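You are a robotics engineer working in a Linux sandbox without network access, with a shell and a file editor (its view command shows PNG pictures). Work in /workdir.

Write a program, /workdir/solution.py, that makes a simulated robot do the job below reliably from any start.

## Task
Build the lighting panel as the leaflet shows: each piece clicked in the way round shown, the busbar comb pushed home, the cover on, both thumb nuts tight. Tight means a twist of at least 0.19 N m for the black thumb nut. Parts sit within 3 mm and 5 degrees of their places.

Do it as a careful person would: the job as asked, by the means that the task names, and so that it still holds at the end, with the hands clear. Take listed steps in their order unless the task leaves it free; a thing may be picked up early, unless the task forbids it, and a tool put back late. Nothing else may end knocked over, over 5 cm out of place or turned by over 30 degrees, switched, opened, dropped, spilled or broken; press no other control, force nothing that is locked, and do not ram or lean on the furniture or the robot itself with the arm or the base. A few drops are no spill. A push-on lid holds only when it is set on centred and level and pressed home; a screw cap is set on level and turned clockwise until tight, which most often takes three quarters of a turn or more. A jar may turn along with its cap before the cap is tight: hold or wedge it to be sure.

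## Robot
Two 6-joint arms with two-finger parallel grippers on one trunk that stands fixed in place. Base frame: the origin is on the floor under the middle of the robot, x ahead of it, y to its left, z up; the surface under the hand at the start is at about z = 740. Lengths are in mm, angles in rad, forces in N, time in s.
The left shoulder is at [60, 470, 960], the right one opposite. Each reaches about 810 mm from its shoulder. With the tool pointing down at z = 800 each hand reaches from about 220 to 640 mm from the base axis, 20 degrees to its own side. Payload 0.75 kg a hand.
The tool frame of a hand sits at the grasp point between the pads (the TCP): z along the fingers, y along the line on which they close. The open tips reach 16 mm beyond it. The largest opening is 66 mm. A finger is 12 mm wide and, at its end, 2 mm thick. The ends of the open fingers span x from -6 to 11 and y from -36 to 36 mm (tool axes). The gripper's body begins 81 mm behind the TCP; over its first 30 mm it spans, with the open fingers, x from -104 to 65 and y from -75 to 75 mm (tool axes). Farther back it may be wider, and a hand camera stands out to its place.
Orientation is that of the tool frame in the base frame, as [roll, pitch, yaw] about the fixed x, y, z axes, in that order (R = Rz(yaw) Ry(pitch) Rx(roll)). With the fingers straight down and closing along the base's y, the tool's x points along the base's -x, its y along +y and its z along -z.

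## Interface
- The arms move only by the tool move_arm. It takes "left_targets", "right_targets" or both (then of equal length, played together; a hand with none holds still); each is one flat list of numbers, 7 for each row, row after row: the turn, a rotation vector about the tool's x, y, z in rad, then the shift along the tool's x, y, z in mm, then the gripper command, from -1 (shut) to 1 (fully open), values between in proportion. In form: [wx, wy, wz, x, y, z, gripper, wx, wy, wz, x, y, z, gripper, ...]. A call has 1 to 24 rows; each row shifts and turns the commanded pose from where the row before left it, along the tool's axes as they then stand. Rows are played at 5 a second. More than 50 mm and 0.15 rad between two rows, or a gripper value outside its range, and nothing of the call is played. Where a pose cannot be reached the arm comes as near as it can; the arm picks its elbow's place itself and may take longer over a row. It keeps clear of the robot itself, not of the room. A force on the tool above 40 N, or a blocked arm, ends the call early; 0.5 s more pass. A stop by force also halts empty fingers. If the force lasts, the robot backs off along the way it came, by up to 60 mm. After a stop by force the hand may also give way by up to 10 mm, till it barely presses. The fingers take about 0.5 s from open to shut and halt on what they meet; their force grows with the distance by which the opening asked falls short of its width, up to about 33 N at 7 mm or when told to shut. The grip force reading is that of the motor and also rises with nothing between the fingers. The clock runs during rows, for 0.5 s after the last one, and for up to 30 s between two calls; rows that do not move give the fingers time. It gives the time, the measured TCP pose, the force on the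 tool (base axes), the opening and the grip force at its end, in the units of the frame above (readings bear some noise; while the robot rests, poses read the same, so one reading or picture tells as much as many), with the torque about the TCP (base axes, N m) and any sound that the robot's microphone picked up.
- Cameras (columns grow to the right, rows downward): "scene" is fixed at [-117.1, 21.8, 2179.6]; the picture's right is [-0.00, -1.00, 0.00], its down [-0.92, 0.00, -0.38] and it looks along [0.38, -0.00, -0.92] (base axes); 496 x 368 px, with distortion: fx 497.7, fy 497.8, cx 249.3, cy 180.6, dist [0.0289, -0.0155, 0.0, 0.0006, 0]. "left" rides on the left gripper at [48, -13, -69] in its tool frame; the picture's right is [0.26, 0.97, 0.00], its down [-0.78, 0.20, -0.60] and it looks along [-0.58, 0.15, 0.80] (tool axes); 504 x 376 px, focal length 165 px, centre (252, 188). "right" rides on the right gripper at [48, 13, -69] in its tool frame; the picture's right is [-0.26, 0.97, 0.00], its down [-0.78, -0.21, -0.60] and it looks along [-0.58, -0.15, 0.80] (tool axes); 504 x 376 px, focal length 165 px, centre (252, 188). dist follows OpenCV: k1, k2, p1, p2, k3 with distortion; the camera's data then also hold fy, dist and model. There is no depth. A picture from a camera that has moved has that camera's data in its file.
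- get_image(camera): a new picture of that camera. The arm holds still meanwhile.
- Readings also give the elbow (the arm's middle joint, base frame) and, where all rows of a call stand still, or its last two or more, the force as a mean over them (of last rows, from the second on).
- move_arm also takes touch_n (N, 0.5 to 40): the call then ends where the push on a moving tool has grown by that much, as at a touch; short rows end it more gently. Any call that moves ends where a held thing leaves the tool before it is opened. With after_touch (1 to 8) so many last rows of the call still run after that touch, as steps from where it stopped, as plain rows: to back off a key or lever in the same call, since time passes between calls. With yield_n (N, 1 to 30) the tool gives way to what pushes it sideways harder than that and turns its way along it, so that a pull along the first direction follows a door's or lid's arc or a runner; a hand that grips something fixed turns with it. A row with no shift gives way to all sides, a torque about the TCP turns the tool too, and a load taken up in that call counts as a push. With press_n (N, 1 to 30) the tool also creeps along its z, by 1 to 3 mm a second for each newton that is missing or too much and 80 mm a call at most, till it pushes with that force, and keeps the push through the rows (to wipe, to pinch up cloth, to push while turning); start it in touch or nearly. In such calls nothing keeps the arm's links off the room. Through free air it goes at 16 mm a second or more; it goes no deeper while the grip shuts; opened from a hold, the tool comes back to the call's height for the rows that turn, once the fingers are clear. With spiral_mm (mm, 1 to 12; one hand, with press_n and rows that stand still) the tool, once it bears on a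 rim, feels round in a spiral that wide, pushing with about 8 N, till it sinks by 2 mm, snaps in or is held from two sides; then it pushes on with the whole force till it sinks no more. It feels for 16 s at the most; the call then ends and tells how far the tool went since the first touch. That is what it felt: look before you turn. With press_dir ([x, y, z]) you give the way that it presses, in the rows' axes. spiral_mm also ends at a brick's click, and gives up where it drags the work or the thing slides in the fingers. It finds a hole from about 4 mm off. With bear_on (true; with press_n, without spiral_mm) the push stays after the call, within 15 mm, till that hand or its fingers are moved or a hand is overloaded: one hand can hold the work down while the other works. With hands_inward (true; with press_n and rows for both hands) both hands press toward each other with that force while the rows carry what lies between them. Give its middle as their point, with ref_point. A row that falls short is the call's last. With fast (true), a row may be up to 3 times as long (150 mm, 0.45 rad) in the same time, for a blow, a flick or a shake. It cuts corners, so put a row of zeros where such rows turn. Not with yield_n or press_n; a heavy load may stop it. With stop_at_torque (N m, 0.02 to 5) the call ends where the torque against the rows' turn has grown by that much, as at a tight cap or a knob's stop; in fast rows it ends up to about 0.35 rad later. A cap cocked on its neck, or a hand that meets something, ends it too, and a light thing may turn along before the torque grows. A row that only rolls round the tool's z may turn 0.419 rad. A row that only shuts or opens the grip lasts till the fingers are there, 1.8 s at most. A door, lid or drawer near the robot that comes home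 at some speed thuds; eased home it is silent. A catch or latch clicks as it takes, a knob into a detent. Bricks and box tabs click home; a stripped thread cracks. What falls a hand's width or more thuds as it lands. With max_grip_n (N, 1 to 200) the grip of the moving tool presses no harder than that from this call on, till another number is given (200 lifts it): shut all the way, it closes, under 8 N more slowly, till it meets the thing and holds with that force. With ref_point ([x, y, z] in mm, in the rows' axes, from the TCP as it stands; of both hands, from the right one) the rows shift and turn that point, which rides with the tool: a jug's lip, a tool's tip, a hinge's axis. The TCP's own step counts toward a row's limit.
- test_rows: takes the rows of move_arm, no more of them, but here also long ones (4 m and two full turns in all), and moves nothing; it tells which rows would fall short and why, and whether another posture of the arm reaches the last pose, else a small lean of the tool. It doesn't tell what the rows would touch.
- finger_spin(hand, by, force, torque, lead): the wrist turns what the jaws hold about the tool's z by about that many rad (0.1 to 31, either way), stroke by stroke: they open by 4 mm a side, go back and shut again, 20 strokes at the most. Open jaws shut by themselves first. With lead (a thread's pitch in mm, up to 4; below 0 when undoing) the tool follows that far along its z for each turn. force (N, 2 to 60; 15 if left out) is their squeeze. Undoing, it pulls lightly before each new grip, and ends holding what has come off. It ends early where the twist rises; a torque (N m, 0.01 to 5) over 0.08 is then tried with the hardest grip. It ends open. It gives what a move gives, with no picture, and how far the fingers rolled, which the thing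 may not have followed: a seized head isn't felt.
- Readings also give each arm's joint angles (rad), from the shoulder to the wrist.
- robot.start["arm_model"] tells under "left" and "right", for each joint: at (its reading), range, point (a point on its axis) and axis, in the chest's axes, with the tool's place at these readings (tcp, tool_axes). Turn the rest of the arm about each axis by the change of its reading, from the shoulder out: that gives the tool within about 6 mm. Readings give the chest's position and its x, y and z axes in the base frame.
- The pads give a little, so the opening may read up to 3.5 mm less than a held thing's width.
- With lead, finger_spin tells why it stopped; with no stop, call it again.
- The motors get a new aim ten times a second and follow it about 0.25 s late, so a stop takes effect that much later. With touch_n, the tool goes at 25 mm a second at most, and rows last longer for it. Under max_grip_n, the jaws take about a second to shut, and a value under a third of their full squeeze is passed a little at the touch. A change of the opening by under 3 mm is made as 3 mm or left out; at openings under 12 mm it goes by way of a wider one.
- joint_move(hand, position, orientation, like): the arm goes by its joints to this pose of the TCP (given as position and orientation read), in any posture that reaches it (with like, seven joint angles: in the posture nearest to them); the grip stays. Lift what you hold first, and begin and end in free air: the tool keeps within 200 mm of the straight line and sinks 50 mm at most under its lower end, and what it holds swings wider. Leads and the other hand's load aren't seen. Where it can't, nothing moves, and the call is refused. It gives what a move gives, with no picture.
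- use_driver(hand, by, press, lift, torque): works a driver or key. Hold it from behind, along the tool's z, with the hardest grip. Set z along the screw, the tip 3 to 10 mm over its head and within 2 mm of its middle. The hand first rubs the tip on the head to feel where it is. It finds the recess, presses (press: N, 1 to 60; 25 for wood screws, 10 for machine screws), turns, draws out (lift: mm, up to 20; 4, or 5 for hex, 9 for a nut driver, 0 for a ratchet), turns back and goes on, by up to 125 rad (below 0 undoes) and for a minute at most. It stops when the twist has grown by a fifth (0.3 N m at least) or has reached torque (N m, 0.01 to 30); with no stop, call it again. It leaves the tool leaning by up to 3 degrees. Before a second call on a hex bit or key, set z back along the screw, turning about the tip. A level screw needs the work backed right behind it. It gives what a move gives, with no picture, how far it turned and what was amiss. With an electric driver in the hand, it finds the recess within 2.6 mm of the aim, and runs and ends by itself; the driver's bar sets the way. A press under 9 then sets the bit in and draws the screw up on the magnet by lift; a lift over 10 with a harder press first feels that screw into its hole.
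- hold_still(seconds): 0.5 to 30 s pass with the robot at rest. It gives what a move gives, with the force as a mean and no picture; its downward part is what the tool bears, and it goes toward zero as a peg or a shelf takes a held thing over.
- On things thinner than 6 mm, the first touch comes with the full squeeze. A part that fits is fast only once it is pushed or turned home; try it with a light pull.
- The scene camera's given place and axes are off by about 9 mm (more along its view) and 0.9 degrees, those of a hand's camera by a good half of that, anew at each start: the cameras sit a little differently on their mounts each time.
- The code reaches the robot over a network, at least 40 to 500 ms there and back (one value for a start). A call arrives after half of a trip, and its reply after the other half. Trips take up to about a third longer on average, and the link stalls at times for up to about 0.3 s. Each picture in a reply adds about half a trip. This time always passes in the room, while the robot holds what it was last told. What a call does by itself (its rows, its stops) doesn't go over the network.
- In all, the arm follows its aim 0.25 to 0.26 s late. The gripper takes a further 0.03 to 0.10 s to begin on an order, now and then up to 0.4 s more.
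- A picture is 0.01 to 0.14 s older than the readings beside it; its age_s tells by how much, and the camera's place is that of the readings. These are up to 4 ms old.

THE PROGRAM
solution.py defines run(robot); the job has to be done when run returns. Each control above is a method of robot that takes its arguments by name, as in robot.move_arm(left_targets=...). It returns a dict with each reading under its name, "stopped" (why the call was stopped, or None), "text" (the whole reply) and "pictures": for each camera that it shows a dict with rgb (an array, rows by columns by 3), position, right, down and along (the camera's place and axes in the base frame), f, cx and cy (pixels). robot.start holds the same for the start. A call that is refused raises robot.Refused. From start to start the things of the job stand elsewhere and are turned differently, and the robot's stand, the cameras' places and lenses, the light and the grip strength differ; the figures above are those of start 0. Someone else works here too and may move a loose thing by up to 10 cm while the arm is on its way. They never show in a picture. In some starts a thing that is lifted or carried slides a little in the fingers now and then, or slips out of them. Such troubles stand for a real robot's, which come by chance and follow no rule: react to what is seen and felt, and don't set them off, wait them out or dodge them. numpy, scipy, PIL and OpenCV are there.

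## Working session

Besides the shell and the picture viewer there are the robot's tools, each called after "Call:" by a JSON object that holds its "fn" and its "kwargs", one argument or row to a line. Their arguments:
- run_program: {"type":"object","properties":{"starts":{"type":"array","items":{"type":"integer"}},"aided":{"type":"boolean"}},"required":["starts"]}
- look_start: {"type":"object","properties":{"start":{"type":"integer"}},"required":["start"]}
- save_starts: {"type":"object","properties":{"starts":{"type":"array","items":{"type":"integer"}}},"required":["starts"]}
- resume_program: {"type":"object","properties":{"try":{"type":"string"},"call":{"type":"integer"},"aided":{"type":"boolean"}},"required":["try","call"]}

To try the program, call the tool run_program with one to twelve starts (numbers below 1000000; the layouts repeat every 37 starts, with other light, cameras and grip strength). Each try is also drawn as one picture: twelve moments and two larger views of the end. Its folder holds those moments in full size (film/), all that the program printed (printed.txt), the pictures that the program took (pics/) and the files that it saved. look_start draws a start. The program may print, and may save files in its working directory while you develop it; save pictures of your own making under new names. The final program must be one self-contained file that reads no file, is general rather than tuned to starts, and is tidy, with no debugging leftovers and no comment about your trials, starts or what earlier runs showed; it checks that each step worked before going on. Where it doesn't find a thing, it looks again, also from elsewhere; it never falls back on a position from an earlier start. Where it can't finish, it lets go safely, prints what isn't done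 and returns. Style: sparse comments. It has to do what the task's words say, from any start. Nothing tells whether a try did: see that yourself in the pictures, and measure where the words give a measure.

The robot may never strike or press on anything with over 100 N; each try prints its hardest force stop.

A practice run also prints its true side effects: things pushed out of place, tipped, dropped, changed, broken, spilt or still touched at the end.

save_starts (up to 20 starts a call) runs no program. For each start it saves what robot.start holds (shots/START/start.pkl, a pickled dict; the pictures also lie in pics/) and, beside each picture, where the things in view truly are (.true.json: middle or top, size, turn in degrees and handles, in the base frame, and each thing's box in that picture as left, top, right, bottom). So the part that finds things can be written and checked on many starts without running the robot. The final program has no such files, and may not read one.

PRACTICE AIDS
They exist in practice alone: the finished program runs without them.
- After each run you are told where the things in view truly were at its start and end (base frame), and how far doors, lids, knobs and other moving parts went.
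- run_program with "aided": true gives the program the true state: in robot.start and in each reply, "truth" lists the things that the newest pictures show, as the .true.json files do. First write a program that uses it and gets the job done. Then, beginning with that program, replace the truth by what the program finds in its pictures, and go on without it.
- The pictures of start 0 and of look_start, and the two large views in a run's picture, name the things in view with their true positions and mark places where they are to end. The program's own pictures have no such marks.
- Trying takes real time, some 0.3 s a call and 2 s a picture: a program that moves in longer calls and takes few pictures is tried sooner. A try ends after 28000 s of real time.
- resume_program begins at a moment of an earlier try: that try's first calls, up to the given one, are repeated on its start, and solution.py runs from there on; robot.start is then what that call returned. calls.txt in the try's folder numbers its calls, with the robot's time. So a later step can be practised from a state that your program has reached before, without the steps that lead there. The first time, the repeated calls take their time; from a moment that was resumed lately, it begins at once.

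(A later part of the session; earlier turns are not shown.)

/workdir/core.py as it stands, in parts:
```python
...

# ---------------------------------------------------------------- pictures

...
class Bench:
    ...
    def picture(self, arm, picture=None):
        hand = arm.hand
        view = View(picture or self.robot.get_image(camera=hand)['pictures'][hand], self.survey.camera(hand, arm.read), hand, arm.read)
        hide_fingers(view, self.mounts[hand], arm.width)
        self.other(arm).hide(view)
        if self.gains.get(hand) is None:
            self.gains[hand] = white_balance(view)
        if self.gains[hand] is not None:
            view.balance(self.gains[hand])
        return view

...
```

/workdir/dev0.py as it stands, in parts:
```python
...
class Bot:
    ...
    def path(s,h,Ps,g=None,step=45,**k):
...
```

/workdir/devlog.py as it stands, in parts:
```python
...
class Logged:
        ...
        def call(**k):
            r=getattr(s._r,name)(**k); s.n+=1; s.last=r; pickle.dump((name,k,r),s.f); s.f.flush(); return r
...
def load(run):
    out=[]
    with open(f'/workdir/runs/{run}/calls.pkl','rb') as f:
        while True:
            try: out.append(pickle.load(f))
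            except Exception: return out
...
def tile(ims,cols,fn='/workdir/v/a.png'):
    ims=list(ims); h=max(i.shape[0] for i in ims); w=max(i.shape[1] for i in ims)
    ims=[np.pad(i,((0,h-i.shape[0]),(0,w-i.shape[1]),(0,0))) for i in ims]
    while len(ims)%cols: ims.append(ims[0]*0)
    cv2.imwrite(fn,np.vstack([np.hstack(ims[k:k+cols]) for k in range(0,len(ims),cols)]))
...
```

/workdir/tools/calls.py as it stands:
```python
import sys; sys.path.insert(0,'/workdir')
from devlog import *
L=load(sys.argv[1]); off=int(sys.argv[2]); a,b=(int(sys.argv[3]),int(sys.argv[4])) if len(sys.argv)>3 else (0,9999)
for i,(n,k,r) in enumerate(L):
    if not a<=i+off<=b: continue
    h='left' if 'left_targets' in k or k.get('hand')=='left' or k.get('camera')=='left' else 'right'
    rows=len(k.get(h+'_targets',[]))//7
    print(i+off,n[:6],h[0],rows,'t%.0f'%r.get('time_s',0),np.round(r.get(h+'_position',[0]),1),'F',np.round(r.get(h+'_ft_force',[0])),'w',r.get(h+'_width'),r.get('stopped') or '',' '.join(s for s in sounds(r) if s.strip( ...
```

Call:
{"fn": "resume_program", "kwargs": {
  "try": "023_start0",
  "call": 105,
  "aided": true
}}

```text
start 0: the program ran to its end; ended at 1237 s after 474 calls; force stops 0; side effects: none; picture: runs/026_start0/film.png
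truly, at the start (base frame, mm): busbar comb middle [332.0, 77.0, 748.0], turned 89.0 degrees; white panel cover middle [408.0, 410.0, 766.0], turned -91.0 degrees; blue neutral bar middle [574.0, 322.0, 748.0], turned -150.0 degrees; green earth bar middle [698.0, 419.0, 748.0], turned -154.0 degrees; red main switch middle [504.0, -431.0, 758.0], turned 16.0 degrees; black earth leakage trip middle [407.0, -116.0, 758.0], turned -13.0 degrees; green breaker middle [367.0, -265.0, 778.0], turned -91.0 degrees; green breaker middle [597.0, -148.0, 778.0], turned -80.0 degrees; yellow breaker middle [398.0, -327.0, 778.0], turned -68.0 degrees; blue breaker middle [334.0, -210.0, 778.0], turned -81.0 degrees; blue breaker middle [521.0, -268.0, 778.0], turned -107.0 degrees; grey time switch middle [634.0, -293.0, 758.0], turned -170.0 degrees; white blanking piece middle [320.0, -61.0, 749.0], turned -166.0 degrees; black end stop middle [636.0, -68.0, 745.0], turned -52.0 degrees; black thumb nut middle [766.0, -360.0, 748.0], turned 75.0 degrees; black thumb nut middle [555.0, -335.0, 748.0], turned 175.0 degrees
truly, at the end (base frame, mm): busbar comb middle [332.0, 77.0, 748.0], turned 89.0 degrees; white panel cover middle [374.0, 470.0, 766.0], turned -94.0 degrees; blue neutral bar middle [545.0, 133.0, 756.0], turned 90.0 degrees; green earth bar middle [545.0, 17.0, 756.0], turned 90.0 degrees; red main switch middle [475.0, 165.0, 784.0], turned -90.0 degrees; black earth leakage trip middle [475.0, 129.0, 784.0], turned -90.0 degrees; green breaker middle [475.0, 102.0, 784.0], turned -90.0 degrees; green breaker middle [597.0, -148.0, 778.0], turned -80.0 degrees; yellow breaker middle [398.0, -327.0, 778.0], turned -68.0 degrees; blue breaker middle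 [334.0, -210.0, 778.0], turned -81.0 degrees; blue breaker middle [521.0, -268.0, 778.0], turned -107.0 degrees; grey time switch middle [634.0, -293.0, 758.0], turned -170.0 degrees; white blanking piece middle [320.0, -61.0, 749.0], turned -166.0 degrees; black end stop middle [636.0, -68.0, 745.0], turned -52.0 degrees; black thumb nut middle [766.0, -360.0, 748.0], turned 75.0 degrees; black thumb nut middle [555.0, -335.0, 748.0], turned 175.0 degrees
/workdir/core.py:1866: RuntimeWarning: invalid value encountered in arccos
  say(' ', what, arm.hand, g, self.bench.robot.n, 'tilt', np.arccos(-(pose @ self.hands.ways(thing.kind).pose[g])[2, 2]) / DEG)
TROUBLE the green earth bar did not click in 241
TROUBLE the green earth bar did not click in 285
TROUBLE the green earth bar did not click in 334
step 5 call 579 cpu 21
```

```bash
cd /workdir && sed -n 1,112p runs/026_start0/log.txt | cut -c1-125
```

```text
 == step 0 blue neutral bar call 105 view 0 cpu 0
  take left 245 105 tilt nan
   look 0.6 0.73 1.0 [-2.8 -0.3 -1.3  0.  -0.1 -0.3] inf
   in [-0.6 -0.  -0.   0.1  0.  -0.5] width 25.1 26.0
   held 0.65 0.67 [ 0.   0.  -0.3 -0.3 -1.1  0.2] 25.1 inf
  pass right 343 114 tilt 37.52
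   held 0.59 0.61 [-0.1 -0.1 -0.6  0.1  0.9 -0.7] 25.1 inf
   in [ 0.5 -0.1  0.7 -0.2 -0.2  0.3] width 25.1 26.0
   held 0.48 0.48 [-0.2  2.1 -1.5  0.6  0.1 -0.4] 25.1 inf
  pass left 141 129 tilt 49.84
   held 0.55 0.56 [-0.1  0.2  0.   0.1  0.1  0.4] 25.1 inf
   in [-0.3 -0.8  0.5  0.2  0.1 -0.4] width 14.9 16.0
   held 0.47 0.47 [ 0.2 -3.2 -0.3  0.8 -0.4 -1. ] 14.9 inf
  fit left 141 142 tilt 10.0
   held 0.5 0.5 [-0.2  0.1  0.4 -0.1  0.8  0.4] 14.9 inf
   panel 0.51 [-0.2 -1.5 -0.4  0.1  0.3 -0.1] miss [-0.4 -1.6 20.7 -0.8 -0.4  0.3]
   hover [0 0 9] [ 0.   0.5  8.1 -0.2 -0.1  0.2]
   held 0.49 0.45 [-0.1 -0.   0.2 -0.2  0.4  0.1] 14.9 inf
   panel 0.46 [ 0.2 -1.7 -0.2  0.3  0.3 -0.2] miss [-0.1 -0.2  7.9 -0.7 -0.4  0.3]
   hover [0 0 7] [-0.4 -0.2  5.  -0.3 -0.1  0. ]
   bear 2.5 [ 0.   0.  -0.1] [-0.6 -1.3  0.5 -0.1 -0.   0.1] [ 0.8 -0.2  5. ]
   bear 7 [-0.6 -1.3  0.5] [-0.6 -1.  -0.5  0.1 -0.2  0. ] [ 6.4 -2.7  9. ]
   bear 13 [-0.6 -1.  -0.5] [-0.8 -1.  -0.8  0.2 -0.1  0. ] [ 0.8 -1.  13.4]
   bear 18 [-0.8 -1.  -0.8] [-0.7 -0.9 -1.2  0.2 -0.2 -0.1] [ 0.1 -1.2 17.4]
   bear 23 [-0.7 -0.9 -1. ] [-0.7 -0.7 -1.4  0.2 -0.2 -0.1] [-0.2  0.4 21.1]
   bear 28 [-0.7 -0.7 -1. ] [-0.3 -0.3 -2.6  0.3 -0.1 -0.1] [ 7.1 -4.6 25.7]
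   held 0.54 0.52 [ 0.3 -0.   0.2 -0.1  0.6  0.3] 14.9 inf
   panel 0.43 [ 0.4 -1.5 -0.3  0.2  0.2 -0.1] miss [-0.  -0.7 -1.1 -0.5 -0.2  0. ]
 == step 1 green earth bar call 159 view 9 cpu 2
  take left 241 159 tilt 15.0
   look 0.53 0.76 1.0 [ 0.7  0.  -1.2 -0.   0.1 -0.2] inf
   in [ 0.2  0.4 -0.9 -0.1  0.2  0. ] width 25.1 26.0
   held 0.63 0.64 [ 0.2  0.6 -0.6 -0.6 -0.2  0.4] 25.1 inf
  pass right 343 168 tilt 45.01
   held 0.61 0.65 [-0.4 -0.3 -1.   0.2  3.1 -1.9] 25.1 inf
   in [-0.7 -0.6  0.4 -0.1  0.2  0.1] width 25.1 26.0
   held 0.46 0.46 [-0.5  3.1 -1.2  0.4 -1.3  1. ] 25.1 inf
  pass left 54 183 tilt 59.45
   held 0.56 0.57 [-0.5 -0.   0.4 -0.1 -0.4 -0.1] 25.1 inf
   in [ 0.8 -0.3  0.1 -0.  -0.4 -0.3] width 15.2 16.0
   held 0.62 0.64 [-0.1 -3.4  0.8 -2.  -1.  -0.5] 14.9 inf
  fit left 54 196 tilt 30.0
   held 0.55 0.54 [ 0.3  0.3 -1.1  2.1 -0.1  0.4] 14.9 inf
   panel 0.47 [-0.9 -1.2 -0.2 -0.2  0.4 -0.2] miss [-2.4 -2.  19.1  0.3  2.2  0.3]
   hover [0 0 9] [-0.5 -0.3  8.4 -0.  -0.  -0.4]
   held 0.58 0.58 [-0.   0.2  0.3  0.3  0.4  0.1] 14.9 inf
   panel 0.41 [-0.6 -1.2 -0.2 -0.   0.5 -0.2] miss [-0.7 -0.6  8.9 -0.4  0.1 -0.3]
   hover [0 0 7] [-0.3 -0.1  7.9 -0.4  0.1 -0.3]
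   bear 2.5 [ 0.   0.  -0.1] [ 0.5  0.1  1.1 -0.  -0.2  0.1] [ 3.5 -3.1  7.9]
   bear 7 [0.5 0.1 1.1] [ 0.3 -0.1  0.8 -0.1 -0.2  0.2] [ 7.3 -4.5  9.5]
   bear 13 [ 0.3 -0.1  0.8] [-0.1  0.1  0.4 -0.  -0.2  0.2] [ 4.  -2.4 14.2]
   bear 18 [-0.1  0.1  0.4] [-0.4  0.1 -0.1  0.  -0.1 -0. ] [ 9.8 -7.4 17.4]
   bear 23 [-0.4  0.1 -0.1] [-0.4  0.4 -0.3  0.1  0.  -0. ] [10.2 -8.2 22.6]
   bear 28 [-0.4  0.4 -0.3] [-0.4  0.5 -0.7  0.3  0.1 -0.2] [ 13.7 -10.3  26.4]
   bear 33 [-0.4  0.5 -0.7] [-0.4  0.8 -1.   0.6  0.1 -0.1] [ 18.1 -15.1  30.4]
   held 0.58 0.58 [ 0.3 -0.1  0.3 -0.6 -0.   0.3] 14.9 inf
   panel 0.39 [-0.6 -1.3  0.1 -0.1  0.5 -0.2] miss [-0.3  0.3  3.3  0.8 -0.5 -0.2]
   hover [1 0 7] [ 1.5  0.5  7.7 -0.3  0.  -0.6]
   bear 2.5 [ 1.   0.  -0.4] [ 0.6  0.2  0.8 -0.  -0.2  0.2] [ 5.6 -2.1  6.7]
   bear 7 [0.6 0.2 0.8] [ 0.  -0.1  0.5 -0.   0.  -0.1] [ 3.1 -2.7  8.4]
   bear 13 [ 0.  -0.1  0.5] [-0.3 -0.   0.2 -0.   0.1 -0.1] [ 4.  -2.8 13.4]
   bear 18 [-0.3 -0.   0.2] [-0.2  0.3 -0.6  0.1  0.2 -0.1] [ 8.5 -6.5 16.3]
   bear 23 [-0.2  0.3 -0.6] [-0.2  0.5 -0.8  0.1  0.2 -0.1] [ 7.9 -6.7 22.3]
   bear 28 [-0.2  0.5 -0.8] [-0.3  0.7 -1.1  0.2  0.2  0. ] [ 7.6 -6.6 26.1]
   bear 33 [-0.3  0.7 -1. ] [-0.8  0.6 -1.4  0.3  0.4 -0.1] [ 1.7 -2.4 30.1]
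   held 0.56 0.56 [ 0.1 -0.   0.6 -0.8 -0.2  0.2] 14.9 inf
   panel 0.4 [-0.5 -1.4  0.2 -0.1  0.5 -0.1] miss [-0.4 -0.2  1.9  0.4 -0.4 -0.1]
   hover [-1  0  7] [-0.9  0.1  7.3  0.   0.2 -0.2]
   bear 2.5 [-1.   0.  -0.1] [-0.4 -0.2  1.5  0.3 -0.2  0.1] [ 3.1 -3.6  3.8]
   bear 7 [-0.4 -0.2  1.5] [-0.7 -0.4  0.8  0.1  0.1 -0.2] [-2.5  0.4  8. ]
   bear 13 [-0.7 -0.4  0.8] [-0.7 -0.2  0.3  0.3  0.1 -0.2] [ 1.  -1.5 11.3]
   bear 18 [-0.7 -0.2  0.3] [-0.6  0.2 -0.3  0.3  0.1 -0.1] [ 5.6 -4.8 15.7]
   bear 23 [-0.6  0.2 -0.3] [-0.5  0.5 -0.7  0.4  0.1 -0. ] [13.2 -9.8 21.9]
   bear 28 [-0.5  0.5 -0.7] [-0.6  0.7 -1.1  0.4  0.2 -0. ] [13.1 -9.6 27.6]
   bear 33 [-0.6  0.7 -1. ] [-0.5  0.8 -1.3  0.5  0.2 -0.1] [ 18.2 -13.7  30.9]
   held 0.55 0.55 [ 0.  -0.   0.5 -0.6 -0.  -0.1] 14.9 inf
   panel 0.4 [-0.4 -1.3 -0.2 -0.2  0.5 -0.2] miss [-0.6 -0.3  3.5  0.7 -0.4 -0.1]
TROUBLE the green earth bar did not click in 241
  fit left 54 241 tilt 30.0
   held 0.56 0.56 [ 0.1 -0.1 -0.1 -0.2 -0.6  0. ] 14.9 inf
   panel 0.47 [-0.5 -1.5 -0.2 -0.2  0.4 -0.2] miss [-2.8  0.3 18.   0.9  0.2  0.3]
   hover [0 0 9] [-0.4 -0.9  8.2 -0.2  0.1 -0.4]
   held 0.6 0.6 [-0.1  0.  -0.   0.   0.3  0. ] 14.9 inf
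   panel 0.44 [-0.5 -1.3 -0.2 -0.1  0.5 -0.2] miss [-0.3 -1.   8.4 -0.4  0.2 -0.4]
   hover [0 0 7] [ 0.5 -0.   6.6 -0.4  0.1 -0.5]
   bear 2.5 [0.  0.  2.3] [-0.7 -0.3  1.8 -0.  -0.  -0.2] [-3.5  0.7  2.3]
   bear 7 [-0.7 -0.3  1.8] [-0.4  0.3  1.2  0.2 -0.3 -0. ] [ 7.7 -6.7  8.2]
   bear 13 [-0.4  0.3  1.2] [-0.7  0.1  0.6  0.2 -0.  -0.1] [ 4.1 -4.3 10.9]
   bear 18 [-0.7  0.1  0.6] [-0.6  0.5  0.2  0.4 -0.  -0. ] [ 7.9 -6.1 15.6]
   bear 23 [-0.6  0.5  0.2] [-0.6  0.4 -0.3  0.2  0.1 -0.1] [-1.4  0.4 21.6]
   bear 28 [-0.6  0.4 -0.3] [-0.3  0.9 -0.6  0.4  0.1 -0.1] [ 14.8 -10.2  28.5]
   bear 33 [-0.3  0.9 -0.6] [-0.5  0.8 -0.8  0.3  0.3 -0.2] [ 9.4 -8.5 31.5]
   held 0.56 0.56 [-0.   0.   0.7 -0.6  0.1  0.2] 14.9 inf
   panel 0.4 [-0.3 -1.6 -0.2 -0.2  0.5 -0.1] miss [-0.4 -0.3  2.3  0.4 -0.6  0. ]
   hover [1 0 7] [ 1.2 -2.1  5.8  0.3 -0.   0. ]
   bear 2.5 [1.  0.  1.9] [-0.7 -0.3  1.5 -0.2  0.1  0. ] [0.2 0.7 5.7]
   bear 7 [-0.7 -0.3  1.5] [-0.7 -0.   1.  -0.  -0.1  0.1] [ 8.4 -7.2  8.3]
   bear 13 [-0.7 -0.   1. ] [-0.8 -0.2  0.7  0.2  0.  -0.2] [ 7.9 -6.1 11.8]
   bear 18 [-0.8 -0.2  0.7] [-0.9  0.1  0.   0.2  0.2 -0.2] [ 4.1 -4.9 17.7]
   bear 23 [-0.9  0.1  0. ] [-0.7  0.4 -0.2  0.2  0.1 -0.1] [12.5 -9.8 22.5]
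   bear 28 [-0.7  0.4 -0.2] [-0.8  0.5 -0.4  0.2  0.1 -0.2] [10.8 -9.4 25.5]
   bear 33 [-0.8  0.5 -0.4] [-0.7  0.6 -0.7  0.4  0.1 -0.1] [ 11.3 -10.8  29.8]
   held 0.55 0.55 [-0.  -0.   0.3 -0.6  0.2  0.1] 14.9 inf
   panel 0.4 [-0.3 -1.4 -0.2 -0.2  0.5 -0.1] miss [ 0.2 -0.3  2.4  0.4 -0.9 -0. ]
   hover [-1  0  7] [-1.1 -0.6  8.2  0.1 -0.3 -0.6]
   bear 2.5 [-1.   0.   2.8] [-0.5 -0.5  1.6 -0.  -0.3 -0.2] [ 3.9 -4.3  4. ]
   bear 7 [-0.5 -0.5  1.6] [-0.4 -0.2  1.   0.  -0.2 -0. ] [ 5.2 -4.2  7. ]
   bear 13 [-0.4 -0.2  1. ] [-0.4 -0.   0.6  0.1 -0.1 -0.1] [ 9.3 -6.2 13.1]
   bear 18 [-0.4 -0.   0.6] [-0.4  0.1  0.   0.   0.1 -0.1] [ 6.1 -4.9 17.7]
   bear 23 [-0.4  0.1  0. ] [-0.5  0.2 -0.2  0.   0.1 -0.2] [13.8 -8.8 20.6]
   bear 28 [-0.5  0.2 -0.2] [-0.7  0.1 -0.6  0.   0.3 -0.2] [-2.  -0.3 23.7]
   bear 33 [-0.7  0.1 -0.6] [-0.6  0.6 -0.9  0.3  0.3 -0.1] [ 7.1 -8.  30. ]
```

```bash
cd /workdir && awk '/TROUBLE/{n++} n>=3' runs/026_start0/log.txt | cut -c1-125
```

```text
TROUBLE the green earth bar did not click in 334
  fit left 54 334 tilt 30.0
   held 0.54 0.54 [ 0.2 -0.  -0.2 -0.  -0.9 -0. ] 14.9 inf
   panel 0.49 [-0.2 -1.9  0.   0.2  0.4 -0.2] miss [-4.4  0.1 18.2  0.8 -0.1  0.3]
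   hover [0 0 9] [-0.5  0.1  9.  -0.3  0.  -0.6]
   held 0.56 0.56 [-0.2 -0.1 -0.  -0.3  0.6  0.1] 14.9 inf
   panel 0.46 [-0.1 -2.1 -0.1  0.1  0.4 -0.2] miss [-0.6 -0.3  8.9 -0.9 -0.2 -0.4]
   hover [0 0 7] [ 0.5 -0.  10.5  0.1 -0.2 -0. ]
   bear 2.5 [0.  0.  5.1] [-0.7 -0.5  2.4 -0.   0.1  0.3] [-3.9  2.   1.3]
   bear 2.5 [0.7 0.5 0.4] [-0.  -0.1  0.4 -0.3 -0.   0. ] [ 7.  -4.6  4.9]
   bear 7 [-0.  -0.1  0.4] [-0.2 -0.1  0.2 -0.2 -0.2  0.1] [ 5.5 -3.5  8.8]
   bear 13 [-0.2 -0.1  0.2] [-0.4  0.1 -0.  -0.  -0.1  0.3] [ 8.6 -6.8 12. ]
   bear 18 [-0.4  0.1 -0. ] [-0.4  0.4 -0.5  0.1 -0.   0.2] [12.4 -9.8 15.1]
   bear 23 [-0.4  0.4 -0.5] [-0.1  0.7 -1.8  0.2  0.1  0.2] [ 2.8 -4.2 18.8]
   held 0.62 0.62 [-0.  -0.1  0.5 -0.8  0.2  0.1] 14.9 inf
   panel 0.4 [-0.1 -1.6 -0.6 -0.1  0.5 -0.1] miss [ 0.5 -0.4 -0.  -0.  -0.4 -0. ]
 == step 2 red main switch call 357 view 33 cpu 8
  take right 216 357 tilt 15.0
   look 0.8 0.77 1.0 [-0.1  0.6 -0.   0.   0.2 -0.1] 238.1
   in [ 0.4  0.6 -1.   0.1 -0.2 -0. ] width 43.6 44.0
   held 0.6 0.6 [-0.5  0.7 -0.3  0.2  0.2  0.4] 43.6 963.07
  pass left 155 368 tilt 48.73
   held 0.47 0.47 [ 0.  -0.1  0.1 -0.5  0.  -0. ] 43.6 2152.33
   in [ 0.8  0.2 -0.6  0.  -0.2 -0.1] width 35.0 35.8
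   held 0.4 0.4 [-1.7 -1.5 -1.7  0.1 -0.7  0.1] 35.0 2773.04
  set left 155 380 tilt 30.0
   held 0.24 0.25 [ 0.7  0.9  0.9  1.9 -2.1 -0. ] 35.0 3769.9
   down 1 [-0.  -0.8  2.4 -0.1 -0.1 -0.1] [-5.9  0.4  2.2]
  take left 42 387 tilt 10.0
   forget white panel cover [399.1 410.5 766.2]
   look 0.68 0.49 1.0 [ 1.4 -1.3 -1.4 -0.2  0.4 -0.3] 5017.91
   in [ 0.6 -0.8  0.6 -0.1 -0.6 -0.4] width 44.6 45.0
   held 0.32 0.32 [ 0.2 -0.5  0.2 -1.7 -0.7  0.5] 44.6 6648.07
  fit left 42 395 tilt 10.0
   held 0.5 0.5 [ 0.1  0.9 -0.1  1.4 -0.1 -0.5] 44.6 8452.26
   panel 0.57 [ 0.2 -0.9 -0.1  0.1  0.3  0.1] miss [ 9.4 -1.5 21.8  0.3  1.1 -0.9]
   hover [ 2.5  0.  10. ] [ 2.7 -0.2 10.6 -1.   0.4 -0.2]
   held 0.5 0.5 [ 0.  0. -0.  0.  0. -0.] 44.6 10112.53
   panel 0.57 [ 0.1 -1.   0.1 -0.1  0.3  0.1] miss [ 2.4 -0.  10.7 -1.   0.6 -0.3]
   hover [0 0 7] [-0.1 -0.1  6.5 -0.1  0.1 -0.1]
   bear 2.5 [ 0.   0.  -0.8] [-0.1 -0.1 -0.3  0.2 -0.3 -0.1] [-0.2 -0.7  2.4]
   bear 7 [-0.1 -0.1 -0.3] [-0.3 -0.1 -0.4  0.2 -0.1 -0.1] [ 1.1 -0.9  3.2]
   bear 13 [-0.3 -0.1 -0.4] [-0.2 -0.1 -0.8 -0.  -0.1 -0.1] [ 2.4 -1.2 11. ]
   bear 18 [-0.2 -0.1 -0.8] [-0.2  0.3 -1.2 -0.  -0.1 -0.1] [ 5.7 -4.1 16.8]
   bear 23 [-0.2  0.3 -1. ] [ 0.4  0.4 -2.2  0.1 -0.2 -0.1] [ 7.5 -5.  19.9]
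   held 0.56 0.56 [-0.2  0.  -0.1  0.1  0.4  0. ] 44.6 11892.17
   panel 0.57 [-0.5 -0.9 -0.9  0.1 -0.6 -0.1] miss [ 0.3 -0.5 -0.8 -1.2 -0.3  0.1]
 == step 3 black earth leakage trip call 415 view 43 cpu 14
  take right 216 415 tilt 15.0
   look 0.79 0.68 1.0 [ 0.2  1.7 -0.3  0.2  0.1 -0.3] 36.26
   in [-0.2 -0.7 -0.2  0.1 -0.1 -0.1] width 43.6 44.0
   held 0.67 0.68 [-0.1 -0.1 -0.7 -0.4  1.   0. ] 43.6 621.01
  pass left 151 426 tilt 46.93
   held 0.43 0.43 [0.  0.  0.1 0.2 0.1 0.1] 43.6 982.9
   in [ 0.4 -0.8  1.3 -0.1  0.2 -0.3] width 35.3 35.8
   held 0.36 0.36 [-0.2 -0.   0.2  0.2 -0.8 -0.9] 35.3 1896.8
  set left 151 440 tilt 15.0
   held 0.29 0.29 [-0.5 -0.5  0.2 -0.2  0.7  0.6] 35.3 2932.26
   down 5 [-0.1  0.3 -1.4 -0.3  0.4  0. ] [-7.5  1.   5.2]
  take left 40 449 tilt 0.0
   look 0.51 0.4 1.0 [ 0.8  1.  -1.4  0.1  0.1  0.2] 3734.59
   in [ 0.3  0.7  1.  -0.3  0.   0. ] width 44.6 45.0
   held 0.31 0.31 [-0.1  0.5 -0.2  0.5  0.1  0.5] 44.6 4896.29
  fit left 40 457 tilt 0.0
   held 0.49 0.49 [-0.1 -0.3  0.1 -1.1  0.1 -0.6] 44.6 5962.49
   panel 0.55 [-0.1 -0.3 -0.4 -0.2 -0.1  0. ] miss [13.1 -1.4 20.2 -0.5 -0.9 -0.8]
   hover [ 2.5  0.  10. ] [ 1.7 -0.4  9.6 -0.4  0.1  0.2]
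   held 0.53 0.53 [-0.   0.2  0.   0.4 -0.   0.1] 44.6 6932.45
   panel 0.52 [-0.2 -0.3 -0.4  0.1 -0.1  0.1] miss [ 1.5 -0.3  9.3 -0.4  0.2  0.3]
   hover [0 0 7] [ 0.3  0.1  7.8 -0.3  0.2  0.3]
   bear 2.5 [ 0.   0.  -0.8] [-0.4  0.2 -0.3  0.1 -0.1  0.1] [-1.7  1.   4.6]
   bear 7 [-0.4  0.2 -0.3] [-0.4  0.3 -0.5  0.1 -0.1  0.1] [-0.5 -0.4  7.1]
   bear 13 [-0.4  0.3 -0.5] [-0.5  0.5 -0.7  0.1 -0.1  0.1] [ 3.  -3.  13.6]
   bear 18 [-0.5  0.5 -0.7] [-0.3  0.6 -1.   0.1 -0.2  0.1] [ 3.9 -4.5 18. ]
   bear 23 [-0.3  0.6 -1. ] [ 0.1  0.8 -2.   0.1 -0.2  0.1] [ 0.2 -1.4 22.4]
   held 0.55 0.55 [ 0.   0.2  0.2  0.6 -0.2 -0. ] 44.6 7934.02
   panel 0.53 [ 0.3 -0.1 -2.   0.3 -0.7 -0. ] miss [-0.4 -0.3  0.4 -0.4  0.4  0.2]
 == step 4 green breaker call 476 view 53 cpu 17
  take right 153 476 tilt 0.0
   look 0.34 0.45 1.0 [-0.1 -0.   0.3 -0.1  0.   0.5] 1565.61
   in [ 0.1 -0.2 -0.2 -0.   0.  -0.3] width 17.2 17.8
   held 0.29 0.29 [-0.1  0.1  0.  -0.4 -0.2 -0.2] 17.2 1944.83
  pass left 3 485 tilt 45.01
   held 0.44 0.44 [-0.1  0.1  0.2  0.3  0.   0.2] 17.2 2353.15
   in [-0.7 -0.7 -0.1  0.   0.3 -0.3] width 44.2 45.0
   held 0.5 0.5 [-0.  -1.9 -3.2  0.3  0.4  0.3] 44.2 2417.19
  set left 3 498 tilt 0.0
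   held 0.73 0.73 [ 0.3 -0.3  0.1  0.2 -0.1 -0.1] 44.2 2490.41
   down 5 [-0.4  0.1 -1.8 -0.2  0.8  0.1] [-6.8 -0.5  2. ]
  take left 61 508 tilt 50.0
   look 0.64 0.51 1.0 [-0.1  0.3 -0.2 -0.6 -0.1  0.4] 2490.41
   in [-0.4 -0.5  0.  -0.1  0.1 -0.1] width 44.2 45.0
   held 0.6 0.6 [ 0.6 -1.6 -0.1 -0.8 -0.1 -0.6] 44.2 2934.26
  fit left 61 517 tilt 40.0
   held 0.58 0.58 [ 0.1 -0.   0.9 -0.3 -0.1 -0.1] 44.2 3765.98
   panel 0.57 [-0.6 -1.3 -0.1 -0.   0.4 -0.3] miss [10.4  1.3 22.8  0.5 -0.4 -0.1]
   hover [ 2.5  0.  10. ] [ 2.3  0.6  9.4 -0.6  0.6  0.1]
   held 0.66 0.67 [ 0.2 -0.  -0.8  0.2 -0.2  0. ] 44.2 4097.55
   panel 0.51 [-0.3 -1.3 -0.2 -0.1  0.2 -0.4] miss [ 2.2  0.5  8.8 -0.6  0.8  0.2]
   hover [0 0 7] [ 0.4 -0.3  6.9 -0.1 -0.1 -0.1]
   bear 2.5 [0.  0.  2.3] [ 0.9 -0.   4.3  0.3 -0.3 -0.1] [ 0.7 -3.3  1.7]
   bear 2.5 [-0.9  0.   2.3] [ 1.   0.   4.3  0.4 -0.3 -0.1] [ 1.1 -2.4  1.8]
   bear 2.5 [-1.9  0.   2.3] [ 1.  -0.   4.3  0.3 -0.3 -0.1] [ 2.9 -3.5  3.5]
   bear 2.5 [-3.  -1.1  2.3] [ 1.2  0.2  4.2  0.4 -0.4 -0.1] [ 5.4 -4.2  3.3]
   bear 2.5 [-4.2 -2.4  2.2] [ 1.3  0.3  4.2  0.5 -0.6  0.1] [10.7 -8.2  1.2]
   bear 2.5 [-5.5 -3.8  2.2] [ 1.3  0.4  4.2  0.7 -0.7  0.1] [ 10.7 -10.7  -0.7]
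   bear 2.5 [-6.8 -3.1  2.2] [ 1.2  0.3  4.2  0.7 -0.7  0.1] [ 10.1 -12.1  -1.9]
   bear 2.5 [-8.  -2.3  2.2] [ 1.   0.3  4.1  0.7 -0.6  0. ] [ 12.2 -12.2  -3. ]
   bear 2.5 [-9.  -1.4  2.1] [ 0.9  0.2  4.1  0.7 -0.6 -0. ] [ 12.1 -13.9  -3.8]
   bear 2.5 [-7.9 -1.7  2.1] [ 0.9  0.2  4.1  0.7 -0.6 -0.1] [ 11.  -12.3  -2.3]
   bear 2.5 [-10.1  -1.7   2.1] [ 0.8  0.4  4.1  0.9 -0.6 -0.2] [ 14.7 -14.1  -3.8]
   bear 2.5 [-10.1  -2.1   2.1] [ 0.8  0.5  4.   0.9 -0.6 -0.4] [ 13.8 -13.8  -1.8]
   bear 2.5 [-10.1  -2.6   2. ] [ 0.8  0.4  4.1  0.9 -0.6 -0.2] [ 15.4 -14.6  -2.3]
   bear 2.5 [-7.9 -4.1  2.1] [ 1.   0.7  4.   1.  -0.6 -0.2] [ 15.4 -13.9  -1.9]
   bear 2.5 [-7.8 -5.9  2. ] [ 1.2  0.7  4.1  1.  -0.7  0.2] [ 18.5 -16.4  -3. ]
   bear 2.5 [-7.9 -7.7  2.1] [ 1.3  0.8  4.1  1.2 -0.7  0.5] [ 20.2 -18.   -4.3]
   bear 2.5 [-10.1  -9.6   2.1] [ 1.5  1.2  4.   1.6 -0.9  0.7] [ 25.1 -21.3  -7.7]
   bear 2.5 [-10.1 -10.1   2. ] [ 1.3  1.2  3.8  1.7 -0.9  0.7] [ 26.4 -23.3  -8.3]
   bear 2.5 [-10.1 -10.1   1.8] [ 1.3  1.1  3.9  1.7 -1.   0.6] [ 25.  -23.   -8.5]
   bear 2.5 [-10.1  -7.9   1.9] [ 1.3  1.2  3.8  1.8 -1.   0.7] [ 22.9 -21.6  -8.1]
   bear 2.5 [-10.1  -7.9   1.8] [ 1.1  1.2  3.7  1.8 -0.9  0.7] [ 23.1 -21.8  -8.4]
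   bear 2.5 [-10.1  -7.9   1.7] [ 1.   1.2  3.7  1.8 -0.9  0.7] [ 23.1 -21.2  -9.4]
   bear 2.5 [-7.9 -7.9  1.7] [ 1.1  1.2  3.8  1.8 -0.9  0.7] [ 19.1 -19.7  -8.7]
   bear 2.5 [ -9.  -11.2   1.8] [ 1.3  1.3  3.7  1.8 -0.9  0.8] [ 25.5 -21.1  -8.1]
   bear 2.5 [ -9.  -11.2   1.7] [ 1.3  1.3  3.7  1.8 -0.9  0.9] [ 26.2 -23.2  -7.9]
   bear 2.5 [ -9.  -11.2   1.7] [ 1.3  1.3  3.7  1.8 -0.9  0.9] [ 26.7 -22.1  -9.1]
   bear 2.5 [-9.  -6.8  1.7] [ 0.9  1.4  3.7  1.9 -0.7  0.8] [ 17.  -18.7  -8.8]
   bear 2.5 [-9.  -6.   1.7] [ 0.6  1.3  3.7  1.9 -0.6  0.4] [ 15.5 -16.7  -6.8]
   bear 2.5 [-9.  -5.1  1.7] [ 0.5  1.2  3.6  1.9 -0.5  0.3] [ 12.4 -15.8  -5.8]
   bear 2.5 [-6.8 -6.3  1.6] [ 0.6  1.3  3.6  1.8 -0.5  0.3] [ 10.5 -12.3  -3.9]
   bear 2.5 [-5.2 -7.6  1.6] [ 0.8  1.2  3.6  1.7 -0.5  0.4] [ 13.2 -13.7  -3.3]
   bear 2.5 [-3.8 -8.7  1.6] [ 0.8  1.1  3.6  1.6 -0.5  0.4] [ 13.1 -12.9  -3.2]
   bear 2.5 [-6.8 -9.   1.6] [ 1.   1.2  3.8  1.7 -0.6  0.5] [ 18.6 -16.1  -4.5]
   bear 2.5 [-10.   -9.    1.8] [ 1.   1.2  3.7  1.7 -0.7  0.4] [ 22.9 -20.1  -6.8]
   bear 2.5 [-11.2  -9.    1.7] [ 1.1  1.3  3.8  1.8 -0.9  0.3] [ 22.4 -21.   -6.2]
   held 0.61 0.61 [-0.2  0.4  0.9  0.5  0.2 -0.1] 44.2 4945.14
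   panel 0.51 [-0.5 -1.  -0.3 -0.2  0.2 -0.2] miss [0.5 1.3 4.9 1.6 0.1 0.2]
   hover [1 0 7] [ 1.3 -0.5  7.5 -0.7  0.5  0.2]
   bear 2.5 [1.  0.  2.2] [ 0.9 -0.1  1.5  0.1 -0.2 -0. ] [ 4.1 -4.4  1.3]
   bear 7 [ 0.9 -0.1  1.5] [ 0.3  0.4  0.8  0.4  0.3 -0.4] [ 1.1 -4.1  4.4]
   bear 13 [0.3 0.4 0.8] [ 0.5  0.5 -0.1  0.3  0.1 -0.3] [ 1.4 -2.6 13.9]
   bear 18 [ 0.5  0.5 -0.1] [ 0.6  0.7 -0.5  0.4  0.1 -0.3] [ 2.5 -2.4 17.6]
   bear 23 [ 0.6  0.7 -0.5] [ 0.4  0.8 -1.4  0.4  0.3 -0.3] [ 1.6 -3.8 18.9]
   held 0.6 0.61 [-0.1  0.4  0.   1.   0.3  0. ] 44.2 5790.91
   panel 0.51 [-0.1 -1.2 -0.3 -0.3  0.2 -0.2] miss [-1.  -0.2 -0.4  0.2  1.5 -0.4]
step 5 call 579 cpu 21
```

```bash
cd /workdir && cat > tools/pv.py <<'EOF'
import sys; sys.path.insert(0,'/workdir')
from devlog import *
# pv.py RUN OFFSET scale x0 y0 x1 y1 cols call... : raw pictures (rotated 180) taken at or after these calls
run,off,s=sys.argv[1],int(sys.argv[2]),float(sys.argv[3]); x0,y0,x1,y1,cols=map(int,sys.argv[4:9]); L=load(run); ims=[]
for c in map(int,sys.argv[9:]):
    i=next(i for i in range(c-off,len(L)) if L[i][0]=='get_image'); cam=L[i][1]['camera']; im=np.asarray(L[i][2]['pictures'][cam]['rgb'])[:,:,::-1]
    im=cv2.resize((im if cam=='scene' else im[::-1,::-1])[y0:y1,x0:x1],None,fx=s,fy=s,interpolation=cv2.INTER_CUBIC); cv2.putText(im,str(i+off),(5,15),0,.5,(0,255,0)); ims.append(im)
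tile(ims,cols)
EOF
python tools/calls.py 026_start0 105 340 356 | cut -c1-90; python tools/pv.py 026_start0 105 3.5 130 110 350 376 2 205 350
```

```text
340 get_im l 0 t0 [0] F [0] w None  taken
341 move_a l 5 t804 [544.6  46.2 777.7] F [10. -8. -0.] w 14.9  
342 move_a l 4 t805 [545.9  45.3 777.9] F [ 6. -3. -1.] w 14.9  
343 move_a l 4 t806 [544.7  45.5 778.2] F [ 2. -1. -1.] w 14.9  
344 move_a l 4 t808 [546.8  44.1 778.5] F [ 6. -4.  0.] w 14.9  
345 move_a l 4 t809 [546.3  44.1 782.6] F [-8.  6. -0.] w 14.9  
346 move_a l 4 t811 [548.5  43.  779. ] F [-1.  0.  1.] w 14.9  
347 move_a l 5 t812 [545.8  45.3 774.5] F [-4.  2.  1.] w 14.9  
348 move_a l 5 t814 [546.4  44.6 772.5] F [ 7. -5.  5.] w 14.9  
349 move_a l 5 t816 [546.4  44.9 772.2] F [ 6. -4.  9.] w 14.9  
350 move_a l 5 t817 [546.4  45.1 772. ] F [ 9. -7. 12.] w 14.9  
351 move_a l 5 t819 [546.7  45.  771.6] F [ 12. -10.  15.] w 14.9  
352 move_a l 5 t820 [546.9  44.7 770.4] F [ 3. -4. 19.] w 14.9  heard: snap
353 move_a l 3 t822 [546.2  44.7 771.3] F [-6.  4. -0.] w 14.9  
354 get_im l 0 t0 [0] F [0] w None  taken
355 move_a l 2 t823 [546.3  44.6 771.4] F [ 1. -2.  0.] w 14.9  
356 move_a l 2 t825 [545.5  44.7 770.8] F [ 1. -1. -1.] w 24.1  
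```

View /workdir/v/a.png

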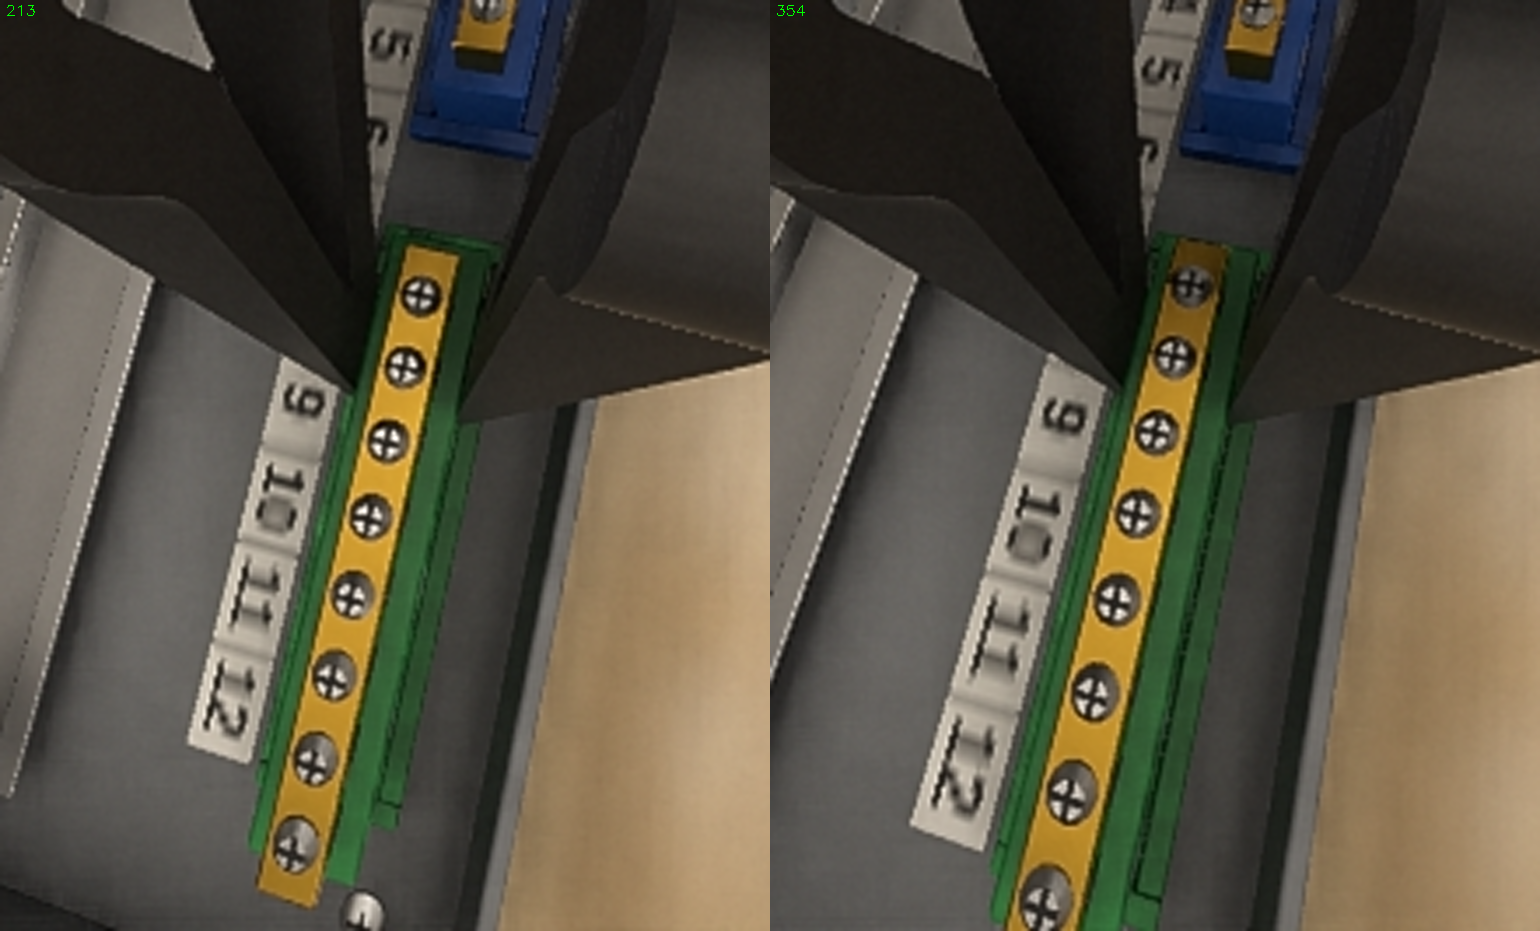

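```bash
cd /workdir && python tools/pv.py 026_start0 105 2 60 60 440 376 2 522 530 568 574
```

```text
(no output)
```

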